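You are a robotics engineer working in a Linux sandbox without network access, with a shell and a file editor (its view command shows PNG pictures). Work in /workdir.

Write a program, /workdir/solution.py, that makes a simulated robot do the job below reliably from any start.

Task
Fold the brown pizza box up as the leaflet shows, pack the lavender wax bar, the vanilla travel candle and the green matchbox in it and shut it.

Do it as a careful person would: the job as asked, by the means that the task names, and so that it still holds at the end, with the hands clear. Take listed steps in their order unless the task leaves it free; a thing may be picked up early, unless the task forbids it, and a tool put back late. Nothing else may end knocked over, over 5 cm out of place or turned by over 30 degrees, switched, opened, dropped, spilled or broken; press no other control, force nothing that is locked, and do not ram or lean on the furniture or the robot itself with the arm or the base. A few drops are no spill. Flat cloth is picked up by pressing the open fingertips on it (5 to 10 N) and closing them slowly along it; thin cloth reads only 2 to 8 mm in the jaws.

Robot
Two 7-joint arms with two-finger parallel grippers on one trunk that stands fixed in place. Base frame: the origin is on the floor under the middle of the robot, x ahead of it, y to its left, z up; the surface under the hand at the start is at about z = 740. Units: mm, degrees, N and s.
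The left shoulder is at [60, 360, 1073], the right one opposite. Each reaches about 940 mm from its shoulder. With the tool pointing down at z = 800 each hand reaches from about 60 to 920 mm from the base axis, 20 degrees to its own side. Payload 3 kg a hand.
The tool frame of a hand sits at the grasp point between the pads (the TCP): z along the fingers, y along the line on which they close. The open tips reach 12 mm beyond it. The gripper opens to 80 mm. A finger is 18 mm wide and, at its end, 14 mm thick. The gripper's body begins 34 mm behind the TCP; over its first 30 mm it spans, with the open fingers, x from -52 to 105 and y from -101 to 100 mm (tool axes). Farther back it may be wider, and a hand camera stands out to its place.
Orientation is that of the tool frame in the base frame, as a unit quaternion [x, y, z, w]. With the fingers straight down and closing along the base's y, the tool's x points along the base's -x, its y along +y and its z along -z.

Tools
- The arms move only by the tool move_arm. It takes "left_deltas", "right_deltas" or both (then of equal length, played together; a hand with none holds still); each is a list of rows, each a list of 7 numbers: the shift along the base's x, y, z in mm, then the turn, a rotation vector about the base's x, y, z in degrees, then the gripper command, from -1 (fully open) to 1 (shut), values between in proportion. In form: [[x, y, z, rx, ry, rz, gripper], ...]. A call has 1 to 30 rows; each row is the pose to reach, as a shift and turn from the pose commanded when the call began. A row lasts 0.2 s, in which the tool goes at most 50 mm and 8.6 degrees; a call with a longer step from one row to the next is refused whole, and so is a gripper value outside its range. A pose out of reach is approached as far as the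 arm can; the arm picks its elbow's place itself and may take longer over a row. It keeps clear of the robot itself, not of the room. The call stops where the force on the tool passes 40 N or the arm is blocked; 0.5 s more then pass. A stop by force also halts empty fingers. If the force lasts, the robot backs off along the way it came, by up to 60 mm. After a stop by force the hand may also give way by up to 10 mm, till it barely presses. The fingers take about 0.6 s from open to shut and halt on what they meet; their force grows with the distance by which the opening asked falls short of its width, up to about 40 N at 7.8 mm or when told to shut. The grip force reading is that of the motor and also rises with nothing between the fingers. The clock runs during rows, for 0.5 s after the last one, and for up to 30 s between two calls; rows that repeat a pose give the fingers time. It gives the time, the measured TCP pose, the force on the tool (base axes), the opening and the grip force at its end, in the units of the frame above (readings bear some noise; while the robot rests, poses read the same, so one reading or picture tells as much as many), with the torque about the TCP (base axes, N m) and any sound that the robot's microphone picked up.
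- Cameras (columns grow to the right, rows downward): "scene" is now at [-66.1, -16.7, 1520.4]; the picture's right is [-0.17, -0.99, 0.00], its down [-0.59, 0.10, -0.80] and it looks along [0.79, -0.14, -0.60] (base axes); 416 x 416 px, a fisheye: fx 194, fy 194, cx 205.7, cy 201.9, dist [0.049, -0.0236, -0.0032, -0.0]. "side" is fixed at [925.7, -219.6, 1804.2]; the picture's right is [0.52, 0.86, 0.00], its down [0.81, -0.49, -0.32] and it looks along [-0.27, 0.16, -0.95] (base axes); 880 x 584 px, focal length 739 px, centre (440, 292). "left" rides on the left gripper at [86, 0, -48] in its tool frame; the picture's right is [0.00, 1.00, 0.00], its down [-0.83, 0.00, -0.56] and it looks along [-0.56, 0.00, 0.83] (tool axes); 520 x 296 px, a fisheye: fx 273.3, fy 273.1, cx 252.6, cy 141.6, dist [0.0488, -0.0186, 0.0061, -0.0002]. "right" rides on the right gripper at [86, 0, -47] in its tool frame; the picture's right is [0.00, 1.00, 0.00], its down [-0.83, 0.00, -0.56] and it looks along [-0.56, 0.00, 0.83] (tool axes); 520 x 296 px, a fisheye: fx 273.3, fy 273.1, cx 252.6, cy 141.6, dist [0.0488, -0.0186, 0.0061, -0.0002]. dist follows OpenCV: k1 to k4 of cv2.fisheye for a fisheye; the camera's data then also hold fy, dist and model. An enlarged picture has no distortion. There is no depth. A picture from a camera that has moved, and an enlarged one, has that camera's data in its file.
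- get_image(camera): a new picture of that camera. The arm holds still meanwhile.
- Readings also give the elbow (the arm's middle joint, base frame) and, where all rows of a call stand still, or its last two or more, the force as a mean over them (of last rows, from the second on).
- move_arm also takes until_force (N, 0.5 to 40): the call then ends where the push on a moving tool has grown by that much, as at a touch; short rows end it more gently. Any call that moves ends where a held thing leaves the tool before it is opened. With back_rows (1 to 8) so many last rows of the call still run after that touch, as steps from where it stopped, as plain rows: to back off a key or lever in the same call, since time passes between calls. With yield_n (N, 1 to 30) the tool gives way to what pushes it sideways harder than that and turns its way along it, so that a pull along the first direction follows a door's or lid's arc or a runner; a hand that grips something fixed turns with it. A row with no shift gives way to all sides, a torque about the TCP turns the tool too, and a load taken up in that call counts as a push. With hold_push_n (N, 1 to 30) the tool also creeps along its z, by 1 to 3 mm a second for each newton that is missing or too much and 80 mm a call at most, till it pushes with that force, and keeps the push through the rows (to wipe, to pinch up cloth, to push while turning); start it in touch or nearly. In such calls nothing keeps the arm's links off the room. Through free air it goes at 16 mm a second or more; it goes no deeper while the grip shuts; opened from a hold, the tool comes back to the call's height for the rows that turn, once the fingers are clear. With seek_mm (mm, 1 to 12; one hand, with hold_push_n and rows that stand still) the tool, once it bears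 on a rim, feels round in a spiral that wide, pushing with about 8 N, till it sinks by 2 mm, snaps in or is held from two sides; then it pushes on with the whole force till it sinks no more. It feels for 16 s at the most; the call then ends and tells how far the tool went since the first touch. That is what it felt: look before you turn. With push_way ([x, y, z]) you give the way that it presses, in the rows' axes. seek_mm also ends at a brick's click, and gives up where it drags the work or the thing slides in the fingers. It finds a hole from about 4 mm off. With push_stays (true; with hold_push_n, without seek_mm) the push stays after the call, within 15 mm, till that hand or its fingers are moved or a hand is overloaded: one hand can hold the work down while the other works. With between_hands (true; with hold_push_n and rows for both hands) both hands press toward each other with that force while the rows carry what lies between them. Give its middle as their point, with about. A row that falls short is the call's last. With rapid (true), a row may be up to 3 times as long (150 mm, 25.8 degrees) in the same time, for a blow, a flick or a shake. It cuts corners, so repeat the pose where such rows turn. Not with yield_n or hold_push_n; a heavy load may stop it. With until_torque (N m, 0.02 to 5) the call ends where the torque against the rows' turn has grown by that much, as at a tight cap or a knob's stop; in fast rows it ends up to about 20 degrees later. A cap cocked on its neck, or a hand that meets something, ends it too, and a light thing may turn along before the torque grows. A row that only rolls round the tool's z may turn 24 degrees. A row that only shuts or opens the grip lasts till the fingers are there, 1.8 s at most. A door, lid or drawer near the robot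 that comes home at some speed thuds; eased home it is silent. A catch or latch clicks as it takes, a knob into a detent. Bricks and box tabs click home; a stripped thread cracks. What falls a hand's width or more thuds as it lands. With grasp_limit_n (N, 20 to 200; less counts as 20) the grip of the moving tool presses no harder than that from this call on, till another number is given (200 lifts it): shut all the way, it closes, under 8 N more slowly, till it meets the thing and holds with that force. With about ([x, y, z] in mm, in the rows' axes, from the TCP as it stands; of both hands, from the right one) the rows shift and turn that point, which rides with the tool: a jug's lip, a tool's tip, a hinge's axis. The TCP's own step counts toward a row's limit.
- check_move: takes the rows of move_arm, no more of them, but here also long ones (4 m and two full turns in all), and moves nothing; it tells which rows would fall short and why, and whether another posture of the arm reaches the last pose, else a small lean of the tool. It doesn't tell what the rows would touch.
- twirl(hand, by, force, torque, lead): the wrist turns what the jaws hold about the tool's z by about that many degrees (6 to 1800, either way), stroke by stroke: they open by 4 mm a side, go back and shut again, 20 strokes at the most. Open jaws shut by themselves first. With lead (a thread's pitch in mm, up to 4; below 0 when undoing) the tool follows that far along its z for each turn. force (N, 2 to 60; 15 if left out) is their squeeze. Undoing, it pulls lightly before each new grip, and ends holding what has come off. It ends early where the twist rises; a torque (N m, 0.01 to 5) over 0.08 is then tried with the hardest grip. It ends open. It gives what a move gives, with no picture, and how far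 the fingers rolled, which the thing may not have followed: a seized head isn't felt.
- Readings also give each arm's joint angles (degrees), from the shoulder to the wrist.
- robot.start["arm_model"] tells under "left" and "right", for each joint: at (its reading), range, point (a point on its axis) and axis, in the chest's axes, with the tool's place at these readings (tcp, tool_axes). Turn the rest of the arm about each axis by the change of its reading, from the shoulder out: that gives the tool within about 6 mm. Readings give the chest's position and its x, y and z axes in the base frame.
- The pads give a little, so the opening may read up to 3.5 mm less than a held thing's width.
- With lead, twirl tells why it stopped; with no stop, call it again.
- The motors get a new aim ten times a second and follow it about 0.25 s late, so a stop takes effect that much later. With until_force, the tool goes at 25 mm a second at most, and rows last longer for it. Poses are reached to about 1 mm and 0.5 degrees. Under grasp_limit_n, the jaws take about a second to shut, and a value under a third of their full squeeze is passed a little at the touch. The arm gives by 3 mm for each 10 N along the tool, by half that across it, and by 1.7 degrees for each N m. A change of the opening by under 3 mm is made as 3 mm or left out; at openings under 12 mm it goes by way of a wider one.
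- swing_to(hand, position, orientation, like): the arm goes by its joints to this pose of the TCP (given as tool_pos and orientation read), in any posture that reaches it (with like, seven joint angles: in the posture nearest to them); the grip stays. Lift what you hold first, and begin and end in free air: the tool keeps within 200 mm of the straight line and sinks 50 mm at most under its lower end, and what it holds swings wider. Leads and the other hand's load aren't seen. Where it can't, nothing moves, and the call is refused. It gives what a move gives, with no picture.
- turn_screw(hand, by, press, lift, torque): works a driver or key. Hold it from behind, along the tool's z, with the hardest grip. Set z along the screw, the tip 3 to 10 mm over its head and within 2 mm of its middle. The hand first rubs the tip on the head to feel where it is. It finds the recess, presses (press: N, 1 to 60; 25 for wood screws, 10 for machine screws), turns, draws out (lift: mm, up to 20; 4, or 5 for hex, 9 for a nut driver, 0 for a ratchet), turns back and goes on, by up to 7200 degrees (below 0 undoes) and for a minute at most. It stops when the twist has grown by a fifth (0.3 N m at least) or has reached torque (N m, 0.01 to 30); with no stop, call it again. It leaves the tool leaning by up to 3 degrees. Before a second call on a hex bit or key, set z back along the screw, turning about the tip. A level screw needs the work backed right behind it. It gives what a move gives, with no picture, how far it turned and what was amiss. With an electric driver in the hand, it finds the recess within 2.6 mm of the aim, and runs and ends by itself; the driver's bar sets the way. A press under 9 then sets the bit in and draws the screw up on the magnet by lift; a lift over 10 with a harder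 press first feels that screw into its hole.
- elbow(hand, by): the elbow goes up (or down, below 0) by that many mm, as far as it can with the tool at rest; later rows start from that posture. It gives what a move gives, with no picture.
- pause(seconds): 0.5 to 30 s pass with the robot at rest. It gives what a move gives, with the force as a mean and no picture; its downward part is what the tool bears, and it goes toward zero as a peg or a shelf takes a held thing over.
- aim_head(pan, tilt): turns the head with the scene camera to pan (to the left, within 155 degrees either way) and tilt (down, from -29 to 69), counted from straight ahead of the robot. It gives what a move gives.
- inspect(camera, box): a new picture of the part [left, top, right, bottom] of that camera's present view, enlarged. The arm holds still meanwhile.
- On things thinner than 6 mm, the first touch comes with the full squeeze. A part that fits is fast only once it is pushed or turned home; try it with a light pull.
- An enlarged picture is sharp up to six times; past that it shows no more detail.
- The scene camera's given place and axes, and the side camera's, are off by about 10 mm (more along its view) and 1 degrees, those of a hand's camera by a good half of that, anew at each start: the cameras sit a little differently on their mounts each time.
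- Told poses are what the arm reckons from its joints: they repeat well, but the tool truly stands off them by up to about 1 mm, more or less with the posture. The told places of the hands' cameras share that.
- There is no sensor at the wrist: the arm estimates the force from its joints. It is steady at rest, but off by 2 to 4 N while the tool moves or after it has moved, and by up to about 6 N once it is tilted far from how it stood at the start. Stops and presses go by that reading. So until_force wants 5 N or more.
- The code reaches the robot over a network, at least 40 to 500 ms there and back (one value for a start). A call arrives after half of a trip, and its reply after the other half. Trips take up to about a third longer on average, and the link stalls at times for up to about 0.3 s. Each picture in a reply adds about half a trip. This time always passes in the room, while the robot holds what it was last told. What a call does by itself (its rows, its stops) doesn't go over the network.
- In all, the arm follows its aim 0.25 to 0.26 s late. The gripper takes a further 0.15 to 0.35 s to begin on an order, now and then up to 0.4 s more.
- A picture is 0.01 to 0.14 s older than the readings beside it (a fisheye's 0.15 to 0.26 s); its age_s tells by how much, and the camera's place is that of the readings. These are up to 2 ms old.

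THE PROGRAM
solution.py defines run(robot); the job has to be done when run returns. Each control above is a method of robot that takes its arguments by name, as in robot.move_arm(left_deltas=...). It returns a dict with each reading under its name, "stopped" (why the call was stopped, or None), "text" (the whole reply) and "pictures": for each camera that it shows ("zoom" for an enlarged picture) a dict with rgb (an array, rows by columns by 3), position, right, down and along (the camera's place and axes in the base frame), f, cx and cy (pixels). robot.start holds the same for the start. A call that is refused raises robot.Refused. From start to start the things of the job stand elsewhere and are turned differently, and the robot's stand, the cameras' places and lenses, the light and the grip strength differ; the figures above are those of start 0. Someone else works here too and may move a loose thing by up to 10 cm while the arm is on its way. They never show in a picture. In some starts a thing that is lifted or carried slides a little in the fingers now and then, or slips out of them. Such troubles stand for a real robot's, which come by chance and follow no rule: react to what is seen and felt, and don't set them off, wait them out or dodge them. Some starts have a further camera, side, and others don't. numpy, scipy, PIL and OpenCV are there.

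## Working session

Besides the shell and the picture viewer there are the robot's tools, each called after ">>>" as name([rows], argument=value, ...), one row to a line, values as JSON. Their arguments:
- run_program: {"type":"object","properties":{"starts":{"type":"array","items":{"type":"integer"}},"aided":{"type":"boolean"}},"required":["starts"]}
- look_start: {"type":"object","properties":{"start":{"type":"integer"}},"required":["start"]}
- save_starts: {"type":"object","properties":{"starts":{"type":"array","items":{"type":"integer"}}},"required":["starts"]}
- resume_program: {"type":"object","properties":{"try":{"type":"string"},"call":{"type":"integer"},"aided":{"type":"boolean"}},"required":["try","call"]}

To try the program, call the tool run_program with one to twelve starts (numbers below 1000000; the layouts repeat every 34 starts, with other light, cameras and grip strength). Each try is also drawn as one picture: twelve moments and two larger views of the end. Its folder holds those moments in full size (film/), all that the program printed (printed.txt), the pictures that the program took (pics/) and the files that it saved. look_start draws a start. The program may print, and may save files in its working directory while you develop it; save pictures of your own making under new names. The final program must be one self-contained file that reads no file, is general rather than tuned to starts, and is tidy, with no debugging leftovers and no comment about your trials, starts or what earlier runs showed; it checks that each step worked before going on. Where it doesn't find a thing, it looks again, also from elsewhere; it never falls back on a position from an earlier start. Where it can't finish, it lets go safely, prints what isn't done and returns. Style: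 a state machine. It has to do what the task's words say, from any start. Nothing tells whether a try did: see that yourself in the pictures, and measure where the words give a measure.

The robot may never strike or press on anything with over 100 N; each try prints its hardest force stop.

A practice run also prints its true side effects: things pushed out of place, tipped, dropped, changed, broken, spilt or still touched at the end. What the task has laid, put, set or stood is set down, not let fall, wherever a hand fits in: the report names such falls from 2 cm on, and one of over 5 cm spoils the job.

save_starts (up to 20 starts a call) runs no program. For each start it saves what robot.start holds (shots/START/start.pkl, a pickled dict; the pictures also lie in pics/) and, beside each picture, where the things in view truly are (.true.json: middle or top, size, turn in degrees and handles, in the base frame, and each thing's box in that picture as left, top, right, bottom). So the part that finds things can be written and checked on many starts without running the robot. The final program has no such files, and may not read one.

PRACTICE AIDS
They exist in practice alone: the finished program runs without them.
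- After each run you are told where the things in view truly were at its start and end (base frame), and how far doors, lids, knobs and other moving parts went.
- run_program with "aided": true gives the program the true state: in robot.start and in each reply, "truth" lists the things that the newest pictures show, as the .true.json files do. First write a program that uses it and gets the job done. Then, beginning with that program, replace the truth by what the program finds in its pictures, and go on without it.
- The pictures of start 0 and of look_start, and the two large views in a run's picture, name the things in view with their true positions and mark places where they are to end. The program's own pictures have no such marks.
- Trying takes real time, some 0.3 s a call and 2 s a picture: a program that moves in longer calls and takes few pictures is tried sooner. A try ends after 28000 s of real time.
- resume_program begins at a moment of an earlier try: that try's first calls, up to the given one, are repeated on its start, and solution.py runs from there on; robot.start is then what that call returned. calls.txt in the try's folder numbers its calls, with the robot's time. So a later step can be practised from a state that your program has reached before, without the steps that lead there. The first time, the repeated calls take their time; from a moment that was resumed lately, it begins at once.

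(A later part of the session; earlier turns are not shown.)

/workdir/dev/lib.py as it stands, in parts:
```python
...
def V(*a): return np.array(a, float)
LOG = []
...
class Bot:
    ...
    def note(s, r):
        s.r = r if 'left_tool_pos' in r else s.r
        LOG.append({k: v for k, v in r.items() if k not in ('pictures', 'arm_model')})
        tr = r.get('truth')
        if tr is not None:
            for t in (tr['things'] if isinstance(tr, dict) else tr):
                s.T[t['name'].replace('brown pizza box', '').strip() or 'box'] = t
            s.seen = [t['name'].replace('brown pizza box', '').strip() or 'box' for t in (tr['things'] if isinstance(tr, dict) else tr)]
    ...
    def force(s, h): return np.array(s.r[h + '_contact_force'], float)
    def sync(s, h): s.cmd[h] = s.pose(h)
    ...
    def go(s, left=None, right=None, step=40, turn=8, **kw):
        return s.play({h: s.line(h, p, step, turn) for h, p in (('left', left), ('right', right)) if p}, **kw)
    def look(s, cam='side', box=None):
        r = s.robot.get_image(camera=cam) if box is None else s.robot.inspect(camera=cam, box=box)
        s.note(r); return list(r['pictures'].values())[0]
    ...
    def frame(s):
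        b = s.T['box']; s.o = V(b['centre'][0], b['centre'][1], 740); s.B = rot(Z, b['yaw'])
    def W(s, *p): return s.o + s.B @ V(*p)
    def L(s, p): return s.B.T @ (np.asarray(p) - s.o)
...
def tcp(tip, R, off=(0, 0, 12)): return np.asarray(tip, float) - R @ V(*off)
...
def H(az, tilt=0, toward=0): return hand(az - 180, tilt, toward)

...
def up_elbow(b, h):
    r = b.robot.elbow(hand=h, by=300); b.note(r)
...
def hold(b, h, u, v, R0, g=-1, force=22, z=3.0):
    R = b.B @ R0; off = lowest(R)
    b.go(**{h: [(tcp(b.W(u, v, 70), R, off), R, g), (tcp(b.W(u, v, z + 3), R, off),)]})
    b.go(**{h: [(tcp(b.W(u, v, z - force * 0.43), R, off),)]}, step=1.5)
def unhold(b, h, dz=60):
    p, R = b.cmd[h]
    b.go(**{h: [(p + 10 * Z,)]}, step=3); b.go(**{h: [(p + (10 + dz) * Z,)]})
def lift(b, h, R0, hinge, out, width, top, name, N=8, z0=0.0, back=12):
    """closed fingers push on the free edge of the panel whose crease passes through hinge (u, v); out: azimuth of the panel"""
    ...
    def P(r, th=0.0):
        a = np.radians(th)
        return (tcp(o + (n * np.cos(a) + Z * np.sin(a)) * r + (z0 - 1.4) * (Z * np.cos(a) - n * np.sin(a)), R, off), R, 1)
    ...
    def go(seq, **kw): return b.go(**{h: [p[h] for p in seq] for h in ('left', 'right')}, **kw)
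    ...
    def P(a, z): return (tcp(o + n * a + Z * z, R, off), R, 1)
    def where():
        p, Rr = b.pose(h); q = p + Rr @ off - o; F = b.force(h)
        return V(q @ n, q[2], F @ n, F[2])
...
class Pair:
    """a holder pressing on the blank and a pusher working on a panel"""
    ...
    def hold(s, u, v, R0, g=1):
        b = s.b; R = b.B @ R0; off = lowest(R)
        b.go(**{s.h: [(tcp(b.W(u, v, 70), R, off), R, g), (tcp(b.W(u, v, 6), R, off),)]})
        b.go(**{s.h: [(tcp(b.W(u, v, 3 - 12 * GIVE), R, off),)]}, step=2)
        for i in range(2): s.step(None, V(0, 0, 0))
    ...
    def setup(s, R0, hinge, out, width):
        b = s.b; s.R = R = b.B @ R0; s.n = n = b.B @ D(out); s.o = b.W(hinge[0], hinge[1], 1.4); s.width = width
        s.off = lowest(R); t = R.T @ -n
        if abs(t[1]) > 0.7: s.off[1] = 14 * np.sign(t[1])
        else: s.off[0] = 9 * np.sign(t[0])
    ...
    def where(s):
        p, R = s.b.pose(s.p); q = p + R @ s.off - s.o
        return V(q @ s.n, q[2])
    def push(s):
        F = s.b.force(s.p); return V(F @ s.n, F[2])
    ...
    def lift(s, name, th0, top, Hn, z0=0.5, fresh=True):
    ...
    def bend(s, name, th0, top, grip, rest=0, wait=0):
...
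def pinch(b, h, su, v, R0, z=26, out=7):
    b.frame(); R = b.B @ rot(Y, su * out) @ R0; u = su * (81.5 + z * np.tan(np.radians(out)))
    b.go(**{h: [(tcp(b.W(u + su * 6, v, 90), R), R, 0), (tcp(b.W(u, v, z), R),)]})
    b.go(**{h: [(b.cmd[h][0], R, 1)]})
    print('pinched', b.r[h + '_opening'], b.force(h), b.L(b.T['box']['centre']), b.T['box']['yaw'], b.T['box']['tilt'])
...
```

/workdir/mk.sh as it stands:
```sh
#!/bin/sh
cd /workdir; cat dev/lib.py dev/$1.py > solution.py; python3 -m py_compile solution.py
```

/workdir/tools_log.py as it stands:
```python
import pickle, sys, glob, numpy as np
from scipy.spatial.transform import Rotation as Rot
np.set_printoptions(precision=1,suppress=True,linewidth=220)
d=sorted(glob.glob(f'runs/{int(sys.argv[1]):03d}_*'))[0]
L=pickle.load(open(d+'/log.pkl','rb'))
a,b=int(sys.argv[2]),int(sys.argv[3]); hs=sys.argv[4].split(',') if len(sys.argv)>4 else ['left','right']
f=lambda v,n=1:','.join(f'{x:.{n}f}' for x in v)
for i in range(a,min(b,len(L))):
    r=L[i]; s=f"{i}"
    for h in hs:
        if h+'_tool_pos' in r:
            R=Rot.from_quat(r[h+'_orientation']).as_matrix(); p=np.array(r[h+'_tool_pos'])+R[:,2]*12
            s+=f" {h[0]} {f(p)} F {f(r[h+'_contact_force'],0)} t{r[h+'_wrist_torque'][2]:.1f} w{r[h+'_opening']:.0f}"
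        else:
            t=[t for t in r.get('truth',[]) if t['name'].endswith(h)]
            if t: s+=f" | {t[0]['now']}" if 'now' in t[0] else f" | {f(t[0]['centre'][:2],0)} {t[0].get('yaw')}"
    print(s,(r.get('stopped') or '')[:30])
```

```bash
cd /workdir
cat > dev/e25.py <<'E'
def main(robot):
    b = Bot(robot); b.frame(); b.g['left'] = b.g['right'] = 1
    RH = H(270, 12, 270); RP = H(180, 15, 180); k = Pair(b)
    unhold(b, 'right', 10); b.sync('right'); k.hold(0, 166, RH)
    name = 'lid flap'; b.frame(); k.setup(RP, (0, 297.6), 90, 40.4)
    b.go(left=[(b.W(0, 380, 100), b.B @ RP)])
    b.go(left=[k.P(V(47, 4))]); b.go(left=[k.P(V(47, -3))], step=1); print('touch', k.where(), k.push())
    zc = k.where()[1] + 1.4
    th = k.lift(name, 0, 32, 12, zc + 0.1, fresh=False)
    th = k.lift(name, th, 58, 9, zc + 1.5, fresh=False)
    if th < 15: raise Abort
    b.go(left=[(b.W(0, 380, 60),)])
    k.setup(H(90, 8, 90), (0, 297.6), 90, 40.4); b.go(left=[k.P(V(60, 50)), k.P(V(50, 12))])
    k.bend(name, th, 105, 9, wait=8)
    b.go(left=[(b.cmd['left'][0] + 50 * Z,), (b.W(0, 380, 130),)]); up_elbow(b, 'left')
    unhold(b, 'right', 100); b.go(right=[(b.W(0, -100, 140),)]); print(len(LOG))
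    names = ('back wall', 'lid', 'lid flap', 'left lid wing', 'right lid wing', 'left back ear', 'left side')
    def tell(tag):
        t = b.T['box']
        print(tag, k.where(), k.push(), '|', ' '.join(f"{b.T[n]['now']:.0f}{'' if n in b.seen else '?'}" for n in names), '|', b.L(t['centre']), t['yaw'], t['tilt'], b.r.get('heard') or '')
    pinch(b, 'right', -1, -50, H(270, 32, 270), z=34, out=0); b.frame()
    k = Pair(b, 'right', 'left', None); k.setup(H(90, 25, 90), (0, 86.5), 90, 212.6)
    def e(a): return V(np.cos(np.radians(a)), np.sin(np.radians(a)))
    b.go(left=[k.P(V(250, 60)), k.P(V(240, 14))]); b.go(left=[k.P(V(212, 14))], step=4); tell('touch')
    last = 0
    def F(a): return np.interp(a, (0, 30, 60), (212, 207, 200)) * e(a) + 14 * e(a + 90) * max(0, 1 - a / 80)
    for a in (12, 25, 40, 55):
        b.go(left=[k.P(F(x)) for x in np.linspace(last, a, 5)[1:]]); last = a; tell(f'lift {a}')
    b.note(robot.pause(seconds=2))
    b.go(left=[k.P(F(55) + V(90, -20))]); tell('off'); print(len(LOG))
E
./mk.sh e25
```

```text
(no output)
```

>>> resume_program(try="044_start28", call=261, aided=true)

```text
start 28: the program ran to its end; ended at 470 s after 9 calls; force stops 1, the hardest at 40 N; side effects: order box lid is still touched; picture: runs/051_start28/film.png
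truly, at the start (base frame, mm): brown pizza box middle [598.0, 5.0, 741.0], turned 0.0 degrees; lavender wax bar middle [671.0, -320.0, 749.0], turned -143.0 degrees; brown pizza box inside top [598.0, 7.0, 743.0], turned 0.0 degrees; vanilla travel candle middle [507.0, -354.0, 751.0], turned -128.0 degrees; green matchbox middle [715.0, -224.0, 748.0], turned -108.0 degrees; brown pizza box left side middle [493.0, 4.0, 741.0], turned to 0.0 degrees (shut 90.0, open 0.0); brown pizza box left back ear middle [492.0, 114.0, 741.0], turned to 0.0 degrees (shut 90.0, open 0.0); brown pizza box back wall middle [598.0, 116.0, 741.0], turned to -0.0 degrees (shut 90.0, open 0.0); brown pizza box left front ear middle [493.0, -108.0, 741.0], turned to -0.0 degrees (shut 90.0, open 0.0); brown pizza box left lid wing middle [501.0, 224.0, 741.0], turned to 0.0 degrees (shut 90.0, open 0.0); brown pizza box front wall middle [599.0, -106.0, 741.0], turned to -0.0 degrees (shut 90.0, open 0.0); brown pizza box lid middle [597.0, 221.0, 741.0], turned to 0.0 degrees (shut 90.0, open 0.0); brown pizza box wall top middle [599.0, -133.0, 741.0], turned to -0.0 degrees (shut 90.0, open 0.0); brown pizza box right side middle [704.0, 6.0, 741.0], turned to 0.0 degrees (shut 90.0, open 0.0); brown pizza box right back ear middle [703.0, 116.0, 741.0], turned to 0.0 degrees (shut 90.0, open 0.0); brown pizza box inner wall middle [599.0, -160.0, 741.0], turned to 0.0 degrees (shut 90.0, open 0.0)
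truly, at the end (base frame, mm): brown pizza box middle [551.0, 29.0, 741.0], turned 1.0 degrees; lavender wax bar middle [671.0, -320.0, 749.0], turned -143.0 degrees; brown pizza box inside top [551.0, 31.0, 743.0], turned 1.0 degrees; vanilla travel candle middle [507.0, -354.0, 751.0], turned -128.0 degrees; green matchbox middle [715.0, -224.0, 748.0], turned -108.0 degrees; brown pizza box lid flap middle [544.0, 346.0, 742.0], turned to 0.2 degrees (shut 90.0, open 0.0); brown pizza box lid middle [546.0, 245.0, 741.0], turned to 0.0 degrees (shut 90.0, open 0.0); brown pizza box back wall middle [549.0, 140.0, 741.0], turned to -0.0 degrees (shut 90.0, open 0.0); brown pizza box right lid wing middle [621.0, 250.0, 760.0], turned to 96.2 degrees (shut 90.0, open 0.0); brown pizza box left lid wing middle [471.0, 246.0, 760.0], turned to 95.6 degrees (shut 90.0, open 0.0); brown pizza box right back ear middle [604.0, 115.0, 766.0], turned to 86.7 degrees (shut 90.0, open 0.0); brown pizza box left back ear middle [494.0, 112.0, 766.0], turned to 87.0 degrees (shut 90.0, open 0.0); brown pizza box right side middle [633.0, 31.0, 766.0], turned to 89.0 degrees (shut 90.0, open 0.0); brown pizza box left side middle [470.0, 27.0, 766.0], turned to 89.6 degrees (shut 90.0, open 0.0); brown pizza box inner wall middle [553.0, -51.0, 766.0], turned to 92.9 degrees (shut 90.0, open 0.0); brown pizza box wall top middle [553.0, -55.0, 790.0], turned to 86.2 degrees (shut 90.0, open 0.0)
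truly, parts that move: brown pizza box left side turns from 90 (shut) to 0 (open) degrees: 0 at the start, 0 to 89.6 on the way, 89.6 at the end; brown pizza box left back ear turns from 90 (shut) to 0 (open) degrees: 0 at the start, 0 to 87 on the way, 87 at the end; brown pizza box back wall turns from 90 (shut) to 0 (open) degrees: -0 at the start, -0.1 to -0 on the way, -0 at the end; brown pizza box left front ear turns from 90 (shut) to 0 (open) degrees: -0 at the start, -0 to -0 on the way, -0 at the end; brown pizza box left lid wing turns from 90 (shut) to 0 (open) degrees: 0 at the start, 0 to 95.6 on the way, 95.6 at the end; brown pizza box front wall turns from 90 (shut) to 0 (open) degrees: -0 at the start, -0 to -0 on the way, -0 at the end; brown pizza box lid turns from 90 (shut) to 0 (open) degrees: 0 at the start, 0 to 0.1 on the way, 0 at the end; brown pizza box wall top turns from 90 (shut) to 0 (open) degrees: -0 at the start, -0 to 86.2 on the way, 86.2 at the end
STOP stopped in row 7 (left hand): the force on the tool passed its limit at 40 
aborted
```

```bash
cd /workdir; python3 tools_log.py 51 0 12; python3 tools_log.py 46 0 12
```

```text
0 l 645.5,358.9,838.0 F 2,-1,-0 t0.0 w0 r 551.5,202.1,744.7 F 0,1,19 t-0.2 w0 
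1 l 645.7,358.9,837.8 F 2,-1,-0 t-0.0 w0 r 549.7,200.1,744.9 F 2,2,6 t0.1 w0 
2 l 645.8,359.0,837.7 F 2,-1,-0 t-0.0 w0 r 548.1,198.4,750.1 F -1,-1,-0 t-0.0 w0 
3 l 646.0,359.0,837.6 F 1,-0,1 t0.0 w0 r 550.1,205.8,748.5 F -0,-0,-0 t0.0 w0 
4 l 645.8,358.9,837.8 F 1,-0,1 t0.1 w0 r 550.2,206.1,744.8 F -2,-3,9 t0.0 w0 
5 l 645.7,358.8,837.9 F 1,-0,1 t0.0 w0 r 550.2,206.1,744.7 F -3,-4,16 t0.0 w0 
6 l 645.7,358.9,837.9 F 1,-0,1 t0.0 w0 r 550.2,206.2,744.7 F -1,-0,17 t0.0 w0 
7 l 548.3,409.5,828.5 F 1,5,1 t-0.0 w0 r 550.2,206.2,744.7 F -1,0,17 t0.0 w0 
8 l 554.2,387.0,748.2 F 1,1,3 t0.0 w0 r 550.2,206.2,744.7 F 0,0,17 t0.1 w0 
9 l 553.4,387.4,742.9 F -1,1,4 t0.1 w0 r 550.1,206.0,745.0 F 0,-0,0 t-0.0 w0 stopped in row 7 (left hand): 
0 l 645.5,358.9,838.0 F 2,-1,-0 t0.0 w0 r 551.5,202.1,744.7 F 0,1,19 t-0.2 w0 
1 l 645.7,358.9,837.8 F 2,-1,-0 t-0.0 w0 r 549.7,200.1,744.9 F 2,2,6 t0.1 w0 
2 l 645.8,359.0,837.7 F 2,-1,-0 t-0.0 w0 r 548.1,198.4,750.1 F -1,-1,-0 t-0.0 w0 
3 l 646.0,359.0,837.6 F 1,-0,1 t0.0 w0 r 550.1,205.8,748.5 F -0,-0,-0 t0.0 w0 
4 l 645.8,358.9,837.8 F 1,-0,1 t0.1 w0 r 550.2,206.1,744.8 F -2,-3,9 t0.0 w0 
5 l 645.7,358.8,837.9 F 1,-0,1 t0.0 w0 r 550.2,206.1,744.7 F -3,-4,16 t0.0 w0 
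6 l 645.7,358.9,837.9 F 1,-0,1 t0.0 w0 r 550.2,206.2,744.7 F -1,-0,17 t0.0 w0 
7 l 547.6,408.8,828.8 F 1,3,1 t-0.0 w0 r 550.2,206.2,744.7 F -1,0,17 t0.1 w0 
8 l 553.8,387.0,747.7 F 1,2,4 t0.0 w0 r 550.2,206.2,744.7 F 0,-0,17 t0.1 w0 
9 l 553.3,387.3,742.9 F -2,2,7 t0.1 w0 r 550.2,206.2,744.7 F 1,-0,17 t0.1 w0 
10 l 553.9,386.6,743.0 F 1,2,1 t0.1 w0 r 550.2,206.2,744.7 F 0,-1,17 t0.1 w0 
11 l 554.1,379.9,742.7 F 1,4,2 t0.0 w0 r 550.3,206.1,744.6 F -1,-2,20 t0.1 w0 
```

```bash
cd /workdir; python3 - <<'E'
s=open('dev/e25.py').read()
s=s.replace("b.go(left=[k.P(V(47, 4))]); b.go(left=[k.P(V(47, -3))], step=1); print('touch', k.where(), k.push())\n    zc = k.where()[1] + 1.4","b.go(left=[k.P(V(20, 6))]); b.go(left=[k.P(V(20, -1))], step=1); print('touch', k.where(), k.push())\n    zc = k.where()[1] + 1.4 - 3; b.go(left=[k.P(V(20, 6)), k.P(V(47, 6))], step=6)")
open('dev/e25.py','w').write(s)
E
./mk.sh e25
```

```text
(no output)
```

>>> resume_program(try="044_start28", call=261, aided=true)

```text
start 28: the program ran to its end; ended at 542 s after 51 calls; force stops 0; side effects: order box left side is still touched; picture: runs/052_start28/film.png
truly, at the start (base frame, mm): brown pizza box middle [598.0, 5.0, 741.0], turned 0.0 degrees; lavender wax bar middle [671.0, -320.0, 749.0], turned -143.0 degrees; brown pizza box inside top [598.0, 7.0, 743.0], turned 0.0 degrees; vanilla travel candle middle [507.0, -354.0, 751.0], turned -128.0 degrees; green matchbox middle [715.0, -224.0, 748.0], turned -108.0 degrees; brown pizza box left side middle [493.0, 4.0, 741.0], turned to 0.0 degrees (shut 90.0, open 0.0); brown pizza box left back ear middle [492.0, 114.0, 741.0], turned to 0.0 degrees (shut 90.0, open 0.0); brown pizza box back wall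 middle [598.0, 116.0, 741.0], turned to -0.0 degrees (shut 90.0, open 0.0); brown pizza box left front ear middle [493.0, -108.0, 741.0], turned to -0.0 degrees (shut 90.0, open 0.0); brown pizza box left lid wing middle [501.0, 224.0, 741.0], turned to 0.0 degrees (shut 90.0, open 0.0); brown pizza box front wall middle [599.0, -106.0, 741.0], turned to -0.0 degrees (shut 90.0, open 0.0); brown pizza box lid middle [597.0, 221.0, 741.0], turned to 0.0 degrees (shut 90.0, open 0.0); brown pizza box wall top middle [599.0, -133.0, 741.0], turned to -0.0 degrees (shut 90.0, open 0.0); brown pizza box right side middle [704.0, 6.0, 741.0], turned to 0.0 degrees (shut 90.0, open 0.0); brown pizza box right back ear middle [703.0, 116.0, 741.0], turned to 0.0 degrees (shut 90.0, open 0.0); brown pizza box inner wall middle [599.0, -160.0, 741.0], turned to 0.0 degrees (shut 90.0, open 0.0)
truly, at the end (base frame, mm): brown pizza box middle [551.0, 28.0, 742.0], turned 1.0 degrees; lavender wax bar middle [671.0, -320.0, 749.0], turned -143.0 degrees; brown pizza box inside top [551.0, 29.0, 743.0], turned 1.0 degrees; vanilla travel candle middle [507.0, -354.0, 751.0], turned -128.0 degrees; green matchbox middle [715.0, -224.0, 748.0], turned -108.0 degrees; brown pizza box left side middle [469.0, 26.0, 766.0], turned to 89.5 degrees (shut 90.0, open 0.0); brown pizza box wall top middle [552.0, -56.0, 790.0], turned to 86.1 degrees (shut 90.0, open 0.0); brown pizza box lid flap middle [546.0, 321.0, 809.0], turned to 64.9 degrees (shut 90.0, open 0.0); brown pizza box inner wall middle [552.0, -52.0, 766.0], turned to 93.0 degrees (shut 90.0, open 0.0); brown pizza box front wall middle [552.0, -59.0, 766.0], turned to 89.4 degrees (shut 90.0, open 0.0); brown pizza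 box left back ear middle [495.0, 111.0, 766.0], turned to 86.9 degrees (shut 90.0, open 0.0); brown pizza box lid middle [547.0, 241.0, 767.0], turned to 14.6 degrees (shut 90.0, open 0.0); brown pizza box left lid wing middle [472.0, 237.0, 785.0], turned to 95.5 degrees (shut 90.0, open 0.0); brown pizza box right lid wing middle [622.0, 239.0, 785.0], turned to 96.1 degrees (shut 90.0, open 0.0); brown pizza box right side middle [633.0, 29.0, 766.0], turned to 89.0 degrees (shut 90.0, open 0.0); brown pizza box back wall middle [549.0, 138.0, 742.0], turned to 2.0 degrees (shut 90.0, open 0.0)
truly, parts that move: brown pizza box left side turns from 90 (shut) to 0 (open) degrees: 0 at the start, 0 to 89.6 on the way, 89.5 at the end; brown pizza box left back ear turns from 90 (shut) to 0 (open) degrees: 0 at the start, 0 to 87 on the way, 86.9 at the end; brown pizza box back wall turns from 90 (shut) to 0 (open) degrees: -0 at the start, -0.1 to 20.8 on the way, 2 at the end; brown pizza box left front ear turns from 90 (shut) to 0 (open) degrees: -0 at the start, -0 to -0 on the way, -0 at the end; brown pizza box left lid wing turns from 90 (shut) to 0 (open) degrees: 0 at the start, 0 to 95.6 on the way, 95.5 at the end; brown pizza box front wall turns from 90 (shut) to 0 (open) degrees: -0 at the start, -0 to 89.4 on the way, 89.4 at the end; brown pizza box lid turns from 90 (shut) to 0 (open) degrees: 0 at the start, 0 to 44.7 on the way, 14.6 at the end; brown pizza box wall top turns from 90 (shut) to 0 (open) degrees: -0 at the start, -0 to 86.2 on the way, 86.1 at the end
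touch [19.8  2. ] [1.9 9.8]
lid flap: at [39.4 -0.5] f [-0.2 11.   1.2] hold [  0.1 -11.8  21.2] | 11: 10 [38.6  6. ] [10.1  0.7] | 21: 22 [36.1 13.8] [9.6 1.7] | 32: 34 [32.5 21.1] [9.4 2.2] | rest 12.7 [1. 1.] 1.0
lid flap: at [37.8  1.2] f [-0.1  8.2  3.8] hold [ 0.1 -9.1 22.2] | 28: 29 [34.4 11.2] [8.5 2.1] | 43: 44 [28.4 19.9] [8.2 5. ] | 58: 62 [19.3 27.5] [6.5 4.3] | rest 28.7 [1. 1.] 1.0
lid flap | 48:48 [4.5 1.3] | 67:69 [3.7 3.5] | 86:88 [3.9 1.2] | 105:110 [3.7 1.9] later 111.3 [3.2 1.7] | rest 64.9 [1. 1.] 1.0
42
pinched 2.8 [-1.5  1.  -0.6] [0. 0. 2.] 1.0 0
touch [211.8  14.1] [0.5 0.9] | 2 2 66 96 96 87 90 | [ 1. -1.  2.] 1.0 0 
lift 12 [202.9  55.3] [ 3.1 -1.5] | 9 8 65 96 96 87 90 | [ 1. -1.  2.] 1.0 0 
lift 25 [184.8  96.6] [3.  0.1] | 15 16 65 96 96 87 90 | [ 1. -1.  2.] 1.0 0 
lift 40 [152.3 136.5] [1.4 1.1] | 15 34 65 96 96 87 90 | [ 1. -1.  2.] 1.0 0 
lift 55 [111.6 166.9] [0.9 1.2] | 21 45 65 96 96 87 90 | [ 1. -1.  2.] 1.0 0 
off [201.7 147.4] [-0.9  0.5] | 2 15 65 96 96 87 90 | [ 1. -0.  2.] 1.0 0 
52
```

```bash
cd /workdir; tail -2 runs/052_start28/calls.txt; cat > dev/e26.py <<'E'
def main(robot):
    b = Bot(robot); b.frame(); b.g['left'] = b.g['right'] = 1
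    names = ('back wall', 'lid', 'lid flap', 'left lid wing', 'right lid wing', 'left back ear', 'left side')
    def tell(tag):
        t = b.T['box']
        print(tag, k.where(), k.push(), b.B.T @ b.force('right'), '|', ' '.join(f"{b.T[n]['now']:.0f}{'' if n in b.seen else '?'}" for n in names), '|', b.L(t['centre']), t['yaw'], t['tilt'], b.r.get('heard') or '')
    k = Pair(b, 'right', 'left', None); k.setup(H(90, 25, 90), (0, 86.5), 90, 212.6)
    def e(a): return V(np.cos(np.radians(a)), np.sin(np.radians(a)))
    def E(be, ph, grip=22):
        t = be + ph
        if t < 65: return 48.2 * e(be) + 164.4 * e(t) + 1.5 * e(t - 90) - grip * e(65)
        return 48.2 * e(be) + (164.4 - grip) * e(t) + 1.5 * e(t - 90)
    last = V(2, 14); b.go(left=[k.P(V(260, 120)), k.P(E(*last) + V(40, 0)), k.P(E(*last) + V(4, 0))])
    def to(*a):
        nonlocal last
        b.go(left=[k.P(E(*x)) for x in np.linspace(last, a, 6)[1:]]); last = V(*a); tell(f'to {a}')
    to(20, 20); to(40, 25); to(60, 33); to(80, 40); to(89, 44)
    b.note(robot.pause(seconds=8)); tell('held'); to(65, 35); to(35, 20)
    b.go(left=[(b.W(0, 330, 200),)]); 
    p, R = b.cmd['right']; b.go(right=[(p, R, 0.2)]); b.go(right=[(p - 70 * R[:, 2],)]); b.frame(); tell('free'); print(len(LOG))
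    for name, width, spot, az1 in (('lavender wax bar', 44, (30, 10), 270), ('vanilla travel candle', 54, (-35, -24), 180), ('green matchbox', 37, (-34, 39), 270)):
        t = b.T[name]; c = V(*t['centre'][:2], 740)
        az = 270 if width == 54 else 180 + t['yaw'] % 180
        R = H(az); g = 1 - min(width + 24, 80) / 40
        b.go(right=[(c + 150 * Z, R, g), (tcp(c + 7 * Z, R),)])
        b.go(right=[(b.cmd['right'][0], R, 1)], grasp_limit_n=20); w = b.r['right_opening']
        b.frame(); R1 = b.B @ H(az1)
        b.go(right=[(c + 120 * Z,), (b.W(*spot, 120), R1), (tcp(b.W(*spot, 18), R1),)])
        b.go(right=[(tcp(b.W(*spot, 9.5), R1),)], step=2); f = b.force('right')
        b.go(right=[(b.cmd['right'][0], R1, 1 - (width + 8) / 40)]); b.go(right=[(b.W(*spot, 130),)])
        print(name, w, f, b.L(b.T[name]['centre']), b.T[name]['yaw'], b.L(b.T['box']['centre']), b.T['box']['yaw'])
    b.go(right=[(b.W(0, -200, 140), b.B @ H(270), 1)], grasp_limit_n=200); print(len(LOG)); b.look('side', [250, 150, 650, 450])
E
./mk.sh e26
```

```text
311 540.6 s pause
312 541.8 s move_arm
```

>>> resume_program(try="052_start28", call=312, aided=true)

```text
start 28: the program ran to its end; ended at 609 s after 32 calls; force stops 0; side effects: none; picture: runs/053_start28/film.png
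truly, at the start (base frame, mm): brown pizza box middle [598.0, 5.0, 741.0], turned 0.0 degrees; lavender wax bar middle [671.0, -320.0, 749.0], turned -143.0 degrees; brown pizza box inside top [598.0, 7.0, 743.0], turned 0.0 degrees; vanilla travel candle middle [507.0, -354.0, 751.0], turned -128.0 degrees; green matchbox middle [715.0, -224.0, 748.0], turned -108.0 degrees; brown pizza box left side middle [493.0, 4.0, 741.0], turned to 0.0 degrees (shut 90.0, open 0.0); brown pizza box left back ear middle [492.0, 114.0, 741.0], turned to 0.0 degrees (shut 90.0, open 0.0); brown pizza box back wall middle [598.0, 116.0, 741.0], turned to -0.0 degrees (shut 90.0, open 0.0); brown pizza box left front ear middle [493.0, -108.0, 741.0], turned to -0.0 degrees (shut 90.0, open 0.0); brown pizza box left lid wing middle [501.0, 224.0, 741.0], turned to 0.0 degrees (shut 90.0, open 0.0); brown pizza box front wall middle [599.0, -106.0, 741.0], turned to -0.0 degrees (shut 90.0, open 0.0); brown pizza box lid middle [597.0, 221.0, 741.0], turned to 0.0 degrees (shut 90.0, open 0.0); brown pizza box wall top middle [599.0, -133.0, 741.0], turned to -0.0 degrees (shut 90.0, open 0.0); brown pizza box right side middle [704.0, 6.0, 741.0], turned to 0.0 degrees (shut 90.0, open 0.0); brown pizza box right back ear middle [703.0, 116.0, 741.0], turned to 0.0 degrees (shut 90.0, open 0.0); brown pizza box inner wall middle [599.0, -160.0, 741.0], turned to 0.0 degrees (shut 90.0, open 0.0)
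truly, at the end (base frame, mm): brown pizza box middle [549.0, 25.0, 741.0], turned 2.0 degrees; lavender wax bar middle [580.0, 35.0, 752.0], turned -89.0 degrees; brown pizza box inside top [549.0, 27.0, 743.0], turned 2.0 degrees; vanilla travel candle middle [516.0, 1.0, 754.0], turned 144.0 degrees; green matchbox middle [514.0, 63.0, 751.0], turned -89.0 degrees; brown pizza box lid flap middle [542.0, 277.0, 874.0], turned to 57.0 degrees (shut 90.0, open 0.0); brown pizza box wall top middle [551.0, -58.0, 790.0], turned to 86.1 degrees (shut 90.0, open 0.0); brown pizza box front wall middle [551.0, -62.0, 766.0], turned to 89.4 degrees (shut 90.0, open 0.0); brown pizza box inner wall middle [551.0, -55.0, 766.0], turned to 93.0 degrees (shut 90.0, open 0.0); brown pizza box right front ear middle [604.0, -57.0, 766.0], turned to 89.6 degrees (shut 90.0, open 0.0); brown pizza box lid middle [544.0, 220.0, 800.0], turned to 37.6 degrees (shut 90.0, open 0.0); brown pizza box right lid wing middle [619.0, 212.0, 816.0], turned to 96.2 degrees (shut 90.0, open 0.0); brown pizza box left lid wing middle [469.0, 208.0, 816.0], turned to 95.6 degrees (shut 90.0, open 0.0); brown pizza box left side middle [467.0, 23.0, 766.0], turned to 89.3 degrees (shut 90.0, open 0.0); brown pizza box right side middle [631.0, 27.0, 766.0], turned to 89.0 degrees (shut 90.0, open 0.0); brown pizza box back wall middle [546.0, 136.0, 743.0], turned to 4.5 degrees (shut 90.0, open 0.0)
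truly, parts that move: brown pizza box left side turns from 90 (shut) to 0 (open) degrees: 0 at the start, 0 to 89.6 on the way, 89.3 at the end; brown pizza box left back ear turns from 90 (shut) to 0 (open) degrees: 0 at the start, 0 to 140.7 on the way, 87.3 at the end; brown pizza box back wall turns from 90 (shut) to 0 (open) degrees: -0 at the start, -0.1 to 22.7 on the way, 4.5 at the end; brown pizza box left front ear turns from 90 (shut) to 0 (open) degrees: -0 at the start, -0 to -0 on the way, -0 at the end; brown pizza box left lid wing turns from 90 (shut) to 0 (open) degrees: 0 at the start, 0 to 104.5 on the way, 95.6 at the end; brown pizza box front wall turns from 90 (shut) to 0 (open) degrees: -0 at the start, -0 to 89.4 on the way, 89.4 at the end; brown pizza box lid turns from 90 (shut) to 0 (open) degrees: 0 at the start, 0 to 94.9 on the way, 37.6 at the end; brown pizza box wall top turns from 90 (shut) to 0 (open) degrees: -0 at the start, -0 to 86.2 on the way, 86.1 at the end
to (20, 20) [162.5 101.5] [-0.3 -0.1] [-0.1  0.3 -0.1] | 12 30 65 96 96 87 90 | [-0. -1.  2.] 1.0 0 
to (40, 25) [ 97.9 159.7] [2.  0.6] [-0.7  0.  -0.2] | 23 46 65 96 96 87 90 | [-0. -1.  2.] 1.0 0 
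to (60, 33) [ 17.5 184.2] [1.  0.6] [-0.4  0.3 -0.4] | 23? 75 65 96 96 87 90 | [-0. -1.  2.] 1.0 0 
to (80, 40) [-61.3 171.9] [2.4 3.9] [-0.6  0.  -0.6] | 23? 92 65 104 104 141 90 | [-0. -1.  2.] 1.0 0 
to (89, 44) [-94.7 153.6] [0.8 2.8] [-0.1  0.9  0.1] | 23? 95 71 96 96 88 90 | [-0. -1.  2.] 1.0 0 
held [-94.7 153.6] [0.7 2.7] [-0.4  0.4  0. ] | 23? 95 71 96 96 87 90 | [-0. -1.  2.] 1.0 0 
to (65, 35) [ -3.1 184. ] [-0.9  0.5] [-0.6  0.8  0. ] | 23? 49 65 96 96 87 90 | [-0. -1.  2.] 1.0 0 
to (35, 20) [125.  141.1] [-0.5 -0.1] [-0.3  0.4  0.2] | 4 39 65 96 96 87 90 | [-0. -1.  2.] 1.0 0 
free [230.  191.4] [-0.3  1.5] [ 1.1  1.1 -0.3] | 4? 36 57 96 96 87 90 | [0. 0. 1.] 1.0 0 
13
lavender wax bar 44.0 [-0.7 -0.9 -1.3] [30.2  9.5 12. ] -89.0 [ 1. -0.  1.] 1.0
vanilla travel candle 52.4 [ 0.1 -0.9  2.2] [-34.4 -25.4  14. ] 144.0 [-1. -2.  1.] 1.0
green matchbox 36.3 [0.1 0.1 0.4] [-36.3  38.6  11. ] -89.0 [-2.  0.  1.] 2.0
32
```

```bash
cd /workdir
cat > dev/e27.py <<'E'
def main(robot):
    b = Bot(robot); b.frame(); b.g['left'] = b.g['right'] = 1
    names = ('back wall', 'lid', 'lid flap', 'left lid wing', 'right lid wing', 'left back ear', 'left side')
    def tell(tag):
        t = b.T['box']
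        print(tag, b.r['left_opening'], b.B.T @ b.force('left'), b.B.T @ b.force('right'), '|', ' '.join(f"{b.T[n]['now']:.0f}{'' if n in b.seen else '?'}" for n in names), '|', b.L(t['centre']), t['yaw'], t['tilt'], b.r.get('heard') or '')
    pinch(b, 'right', -1, -50, H(270, 32, 270), z=34, out=0); b.frame()
    def e(a): return V(0, np.cos(np.radians(a)), np.sin(np.radians(a)))
    def G(be, ga, depth=18, pull=0, g=1):
        R = b.B @ H(180, 90 - be - ga, 90)
        return (tcp(b.W(*(V(0, 86.5, 1.4) + (211.1 + pull) * e(be) + depth * e(be + ga))), R), R, g)
    b.go(left=[G(0, 70, 90, g=0), G(0, 70, g=0)]); b.go(left=[G(0, 70)]); tell('pinched')
    last = V(0, 70)
    def to(*a):
        nonlocal last
        b.go(left=[G(*x, pull=3) for x in np.linspace(last, a, 6)[1:]]); last = V(*a); tell(f'to {a}')
    to(20, 70); to(40, 65); to(60, 58); to(75, 52); to(89, 48)
    b.note(robot.pause(seconds=8)); tell('held'); to(70, 55); to(48, 62)
    b.go(left=[G(48, 62, g=0)]); b.go(left=[G(48, 62, 90, g=0)]); tell('off')
    b.go(left=[(b.W(0, 330, 260), b.B @ H(90, 25, 90), 1)]); 
    p, R = b.cmd['right']; b.go(right=[(p, R, 0.2)]); b.go(right=[(p - 70 * R[:, 2],)]); b.frame(); tell('free'); print(len(LOG))
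    for name, width, spot, az1 in (('lavender wax bar', 44, (30, 10), 270), ('vanilla travel candle', 54, (-35, -24), 180), ('green matchbox', 37, (-34, 39), 270)):
        t = b.T[name]; c = V(*t['centre'][:2], 740)
        az = 270 if width == 54 else 180 + t['yaw'] % 180
        R = H(az); g = 1 - min(width + 24, 80) / 40
        b.go(right=[(c + 150 * Z, R, g), (tcp(c + 7 * Z, R),)])
        b.go(right=[(b.cmd['right'][0], R, 1)], grasp_limit_n=20); w = b.r['right_opening']
        b.frame(); R1 = b.B @ H(az1)
        b.go(right=[(c + 120 * Z,), (b.W(*spot, 120), R1), (tcp(b.W(*spot, 18), R1),)])
        b.go(right=[(tcp(b.W(*spot, 9.5), R1),)], step=2); f = b.force('right')
        b.go(right=[(b.cmd['right'][0], R1, 1 - (width + 8) / 40)]); b.go(right=[(b.W(*spot, 130),)])
        print(name, w, f, b.L(b.T[name]['centre']), b.T[name]['yaw'], b.L(b.T['box']['centre']), b.T['box']['yaw'])
    b.go(right=[(b.W(0, -200, 140), b.B @ H(270), 1)], grasp_limit_n=200); tell('end'); print(len(LOG)); b.look('side', [250, 150, 650, 450])
E
./mk.sh e27
```

```text
(no output)
```

>>> resume_program(try="052_start28", call=302, aided=true)

```text
start 28: the program ran to its end; ended at 603 s after 37 calls; force stops 0; side effects: none; picture: runs/054_start28/film.png
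truly, at the start (base frame, mm): brown pizza box middle [598.0, 5.0, 741.0], turned 0.0 degrees; lavender wax bar middle [671.0, -320.0, 749.0], turned -143.0 degrees; brown pizza box inside top [598.0, 7.0, 743.0], turned 0.0 degrees; vanilla travel candle middle [507.0, -354.0, 751.0], turned -128.0 degrees; green matchbox middle [715.0, -224.0, 748.0], turned -108.0 degrees; brown pizza box left side middle [493.0, 4.0, 741.0], turned to 0.0 degrees (shut 90.0, open 0.0); brown pizza box left back ear middle [492.0, 114.0, 741.0], turned to 0.0 degrees (shut 90.0, open 0.0); brown pizza box back wall middle [598.0, 116.0, 741.0], turned to -0.0 degrees (shut 90.0, open 0.0); brown pizza box left front ear middle [493.0, -108.0, 741.0], turned to -0.0 degrees (shut 90.0, open 0.0); brown pizza box left lid wing middle [501.0, 224.0, 741.0], turned to 0.0 degrees (shut 90.0, open 0.0); brown pizza box front wall middle [599.0, -106.0, 741.0], turned to -0.0 degrees (shut 90.0, open 0.0); brown pizza box lid middle [597.0, 221.0, 741.0], turned to 0.0 degrees (shut 90.0, open 0.0); brown pizza box wall top middle [599.0, -133.0, 741.0], turned to -0.0 degrees (shut 90.0, open 0.0); brown pizza box right side middle [704.0, 6.0, 741.0], turned to 0.0 degrees (shut 90.0, open 0.0); brown pizza box right back ear middle [703.0, 116.0, 741.0], turned to 0.0 degrees (shut 90.0, open 0.0); brown pizza box inner wall middle [599.0, -160.0, 741.0], turned to 0.0 degrees (shut 90.0, open 0.0)
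truly, at the end (base frame, mm): brown pizza box middle [552.0, 25.0, 741.0], turned 2.0 degrees; lavender wax bar middle [582.0, 36.0, 752.0], turned -89.0 degrees; brown pizza box inside top [552.0, 26.0, 743.0], turned 2.0 degrees; vanilla travel candle middle [519.0, 0.0, 754.0], turned 143.0 degrees; green matchbox middle [517.0, 62.0, 751.0], turned -88.0 degrees; brown pizza box lid flap middle [543.0, 286.0, 877.0], turned to 62.0 degrees (shut 90.0, open 0.0); brown pizza box wall top middle [554.0, -59.0, 790.0], turned to 86.1 degrees (shut 90.0, open 0.0); brown pizza box front wall middle [555.0, -62.0, 766.0], turned to 89.4 degrees (shut 90.0, open 0.0); brown pizza box inner wall middle [554.0, -55.0, 766.0], turned to 93.0 degrees (shut 90.0, open 0.0); brown pizza box right front ear middle [607.0, -57.0, 766.0], turned to 89.6 degrees (shut 90.0, open 0.0); brown pizza box lid middle [545.0, 219.0, 813.0], turned to -0.7 degrees (shut 90.0, open 0.0); brown pizza box right lid wing middle [620.0, 214.0, 830.0], turned to 96.1 degrees (shut 90.0, open 0.0); brown pizza box left lid wing middle [470.0, 209.0, 830.0], turned to 95.5 degrees (shut 90.0, open 0.0); brown pizza box right side middle [634.0, 27.0, 766.0], turned to 89.0 degrees (shut 90.0, open 0.0); brown pizza box left side middle [470.0, 22.0, 766.0], turned to 89.4 degrees (shut 90.0, open 0.0); brown pizza box right back ear middle [604.0, 111.0, 766.0], turned to 87.0 degrees (shut 90.0, open 0.0)
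truly, parts that move: brown pizza box left side turns from 90 (shut) to 0 (open) degrees: 0 at the start, 0 to 89.7 on the way, 89.4 at the end; brown pizza box left back ear turns from 90 (shut) to 0 (open) degrees: 0 at the start, 0 to 88.9 on the way, 87.3 at the end; brown pizza box back wall turns from 90 (shut) to 0 (open) degrees: -0 at the start, -0.1 to 80.2 on the way, 33.8 at the end; brown pizza box left front ear turns from 90 (shut) to 0 (open) degrees: -0 at the start, -0 to -0 on the way, -0 at the end; brown pizza box left lid wing turns from 90 (shut) to 0 (open) degrees: 0 at the start, 0 to 95.6 on the way, 95.5 at the end; brown pizza box front wall turns from 90 (shut) to 0 (open) degrees: -0 at the start, -0 to 89.4 on the way, 89.4 at the end; brown pizza box lid turns from 90 (shut) to 0 (open) degrees: 0 at the start, -0.7 to 14.2 on the way, -0.7 at the end; brown pizza box wall top turns from 90 (shut) to 0 (open) degrees: -0 at the start, -0 to 86.2 on the way, 86.1 at the end
pinched 2.8 [-1.4  1.2 -0.2] [ 1. -0.  2.] 1.0 0
pinched 2.5 [ 2.  -0.   1.7] [-1.4  2.1 -0.1] | -0 0 69 96 96 87 90 | [0. 0. 2.] 1.0 0 
to (20, 70) 2.5 [ 1.4 -0.   0.9] [-0.   3.1  3.4] | 10 8 69 96 96 87 90 | [0. 1. 5.] 1.0 2 
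to (40, 65) 2.5 [-0.9  2.3  4. ] [-0.1  0.9  2.9] | 25 14 63 96 96 87 90 | [0. 1. 5.] 1.0 2 
to (60, 58) 2.5 [-0.5  4.5  4.7] [-0.3  0.2  1.3] | 47 14 56 96 96 87 90 | [0. 0. 4.] 1.0 2 
to (75, 52) 2.5 [0.5 3.1 3.8] [0.9 1.5 0.6] | 64 12 50 96 96 88 90 | [0. 0. 4.] 1.0 1 
to (89, 48) 2.5 [-1.   4.2  4.7] [1.  2.  1.3] | 80 10 46 96 96 89 90 | [0. 0. 3.] 1.0 1 
held 2.5 [-0.3  4.2  3.8] [ 0.7  0.7 -0.1] | 80 10 46 96 96 89 90 | [0. 0. 3.] 1.0 1 
to (70, 55) 2.5 [-1.   1.5 -0.1] [0.  1.  0.5] | 65 5 54 96 96 88 90 | [0. 1. 3.] 1.0 1 
to (48, 62) 2.5 [-2.1  0.7  0.6] [0.2 1.8 0. ] | 46 2 62 96 96 87 90 | [0. 1. 3.] 1.0 1 
off 39.4 [0.5 1.1 2.4] [ 0.2  0.8 -0.5] | 35 -0 62 96 96 87 90 | [0. 0. 2.] 1.0 0 
free 0.0 [3.  0.1 0.2] [ 0.8  2.3 -0.7] | 34 -0 62 96 96 87 90 | [0. 0. 1.] 1.0 0 
18
lavender wax bar 44.0 [-0.1 -0.6  0.8] [32.2  9.4 12. ] -89.0 [ 2. -1.  1.] 1.0
vanilla travel candle 52.7 [-0.7 -0.5 -0.4] [-33.5 -26.4  14. ] 143.0 [-0.1 -3.   1. ] 2.0
green matchbox 36.3 [-0.5 -0.4  0.8] [-34.7  39.2  11. ] -88.0 [-1.  1.  1.] 2.0
end 0.0 [ 0.6 -0.1 -1.1] [-0.3  0.3  0. ] | 34? -1 62 96 96 87 89 | [-1.  1.  1.] 2.0 0 
37
```

```bash
cd /workdir; tail -3 runs/054_start28/calls.txt; cat > dev/e28.py <<'E'
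def main(robot):
    b = Bot(robot); b.frame(); b.g['left'] = b.g['right'] = 1
    names = ('back wall', 'lid', 'lid flap', 'left lid wing', 'right lid wing', 'left back ear', 'left side')
    def tell(tag):
        t = b.T['box']
        print(tag, b.B.T @ b.force('left'), b.B.T @ b.force('right'), '|', ' '.join(f"{b.T[n]['now']:.0f}{'' if n in b.seen else '?'}" for n in names), '|', b.L(t['centre']), t['yaw'], t['tilt'], b.r.get('heard') or '')
    def e(a): return V(0, np.cos(np.radians(a)), np.sin(np.radians(a)))
    def K(be): return V(0, 86.5, 1.4) + 48.2 * e(be)
    def edge(q, R0, u=0): R = b.B @ R0; return (tcp(b.W(*(q + V(u, 0, 0))), R, (-9, 0, 12)), R, 1)
    RL = H(90, 45, 90); RR = H(270, 22, 270)
    def E(be, ph, grip=16):
        t = be + ph
        if t < 45: return K(be) + 164.4 * e(t) + 1.5 * e(t - 90) - grip * e(45)
        return K(be) + (164.4 - grip) * e(t) + 1.5 * e(t - 90)
    R = b.B @ H(270, 40, 270)
    b.go(right=[(tcp(b.W(0, -110, 100), R), R, 1), (tcp(b.W(0, -86, 56), R),)], left=[edge(E(30, 0) + 50 * e(0), RL, 25)]); b.go(right=[(tcp(b.W(0, -86, 43), R),)], step=1.5); tell('wall top')
    last = V(30, 0); b.go(left=[edge(E(*last), RL, 25)], step=10)
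    def to(*a):
        nonlocal last
        b.go(left=[edge(E(*x), RL, 25) for x in np.linspace(last, a, 6)[1:]]); last = V(*a); tell(f'to {a}')
    to(55, 5); to(85, 12); to(90, 25); to(90, 40); to(90, 51); print(len(LOG))
    def Q(ps, ga, r=19, be=89): t = 180 - ps; return K(be) + 162.9 * e(t) + r * e(t + ga) + 1.5 * e(t + ga - 90)
    p = b.cmd['right'][0]
    b.go(right=[(p + 12 * Z,)], step=3)
    b.go(right=[(p + b.B @ V(0, -50, 30),), (p + b.B @ V(-25, -60, 130),), edge(Q(39, 62) + 20 * e(120), RR, -25), edge(Q(39, 62) + 4 * e(120), RR, -25)]); tell('over')
    b.go(right=[edge(Q(36, 66), RR, -25)], step=4); tell('on flap')
    RB = H(90, 15, 90)
    b.go(left=[edge(E(90, 51) + 25 * e(50), RL, 25), edge(V(0, 120, 110), RB), edge(V(0, 105, 43), RB)]); tell('left behind')
    b.go(left=[edge(V(0, 88.5, 43), RB)], step=3); tell('backstop'); print(len(LOG))
    last = V(36, 66)
    for a in ((29, 80), (22, 96), (17, 104), (12, 103), (8.5, 100)):
        b.go(right=[edge(Q(*x), RR, -25) for x in np.linspace(last, a, 5)[1:]]); last = V(*a); tell(f'tuck {a}')
    q = Q(8.5, 100)
    b.go(right=[edge(q + 12 * e(160), RR, -25)], step=3); tell('let go')
    RU = H(270, 10, 270)
    b.go(right=[edge(q + V(0, -15, 45), RR, -25), edge(V(0, -52, 100), RU), edge(V(0, -52, 78), RU)]); tell('above')
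    b.go(right=[edge(V(0, -52, 50), RU)], step=3); tell('down')
    b.note(robot.pause(seconds=10)); tell('held')
    b.go(right=[edge(V(0, -52, 60), RU)], left=[edge(V(0, 100, 43), RB)], step=3); tell('off')
    b.go(right=[edge(V(0, -150, 160), RU)], left=[edge(V(0, 200, 160), RB)]); tell('clear')
    b.note(robot.pause(seconds=30)); tell('later'); print(len(LOG)); b.look('side', [300, 200, 560, 400])
E
./mk.sh e28
```

```text
337 601.3 s move_arm
338 603.3 s move_arm
339 603.3 s inspect
```

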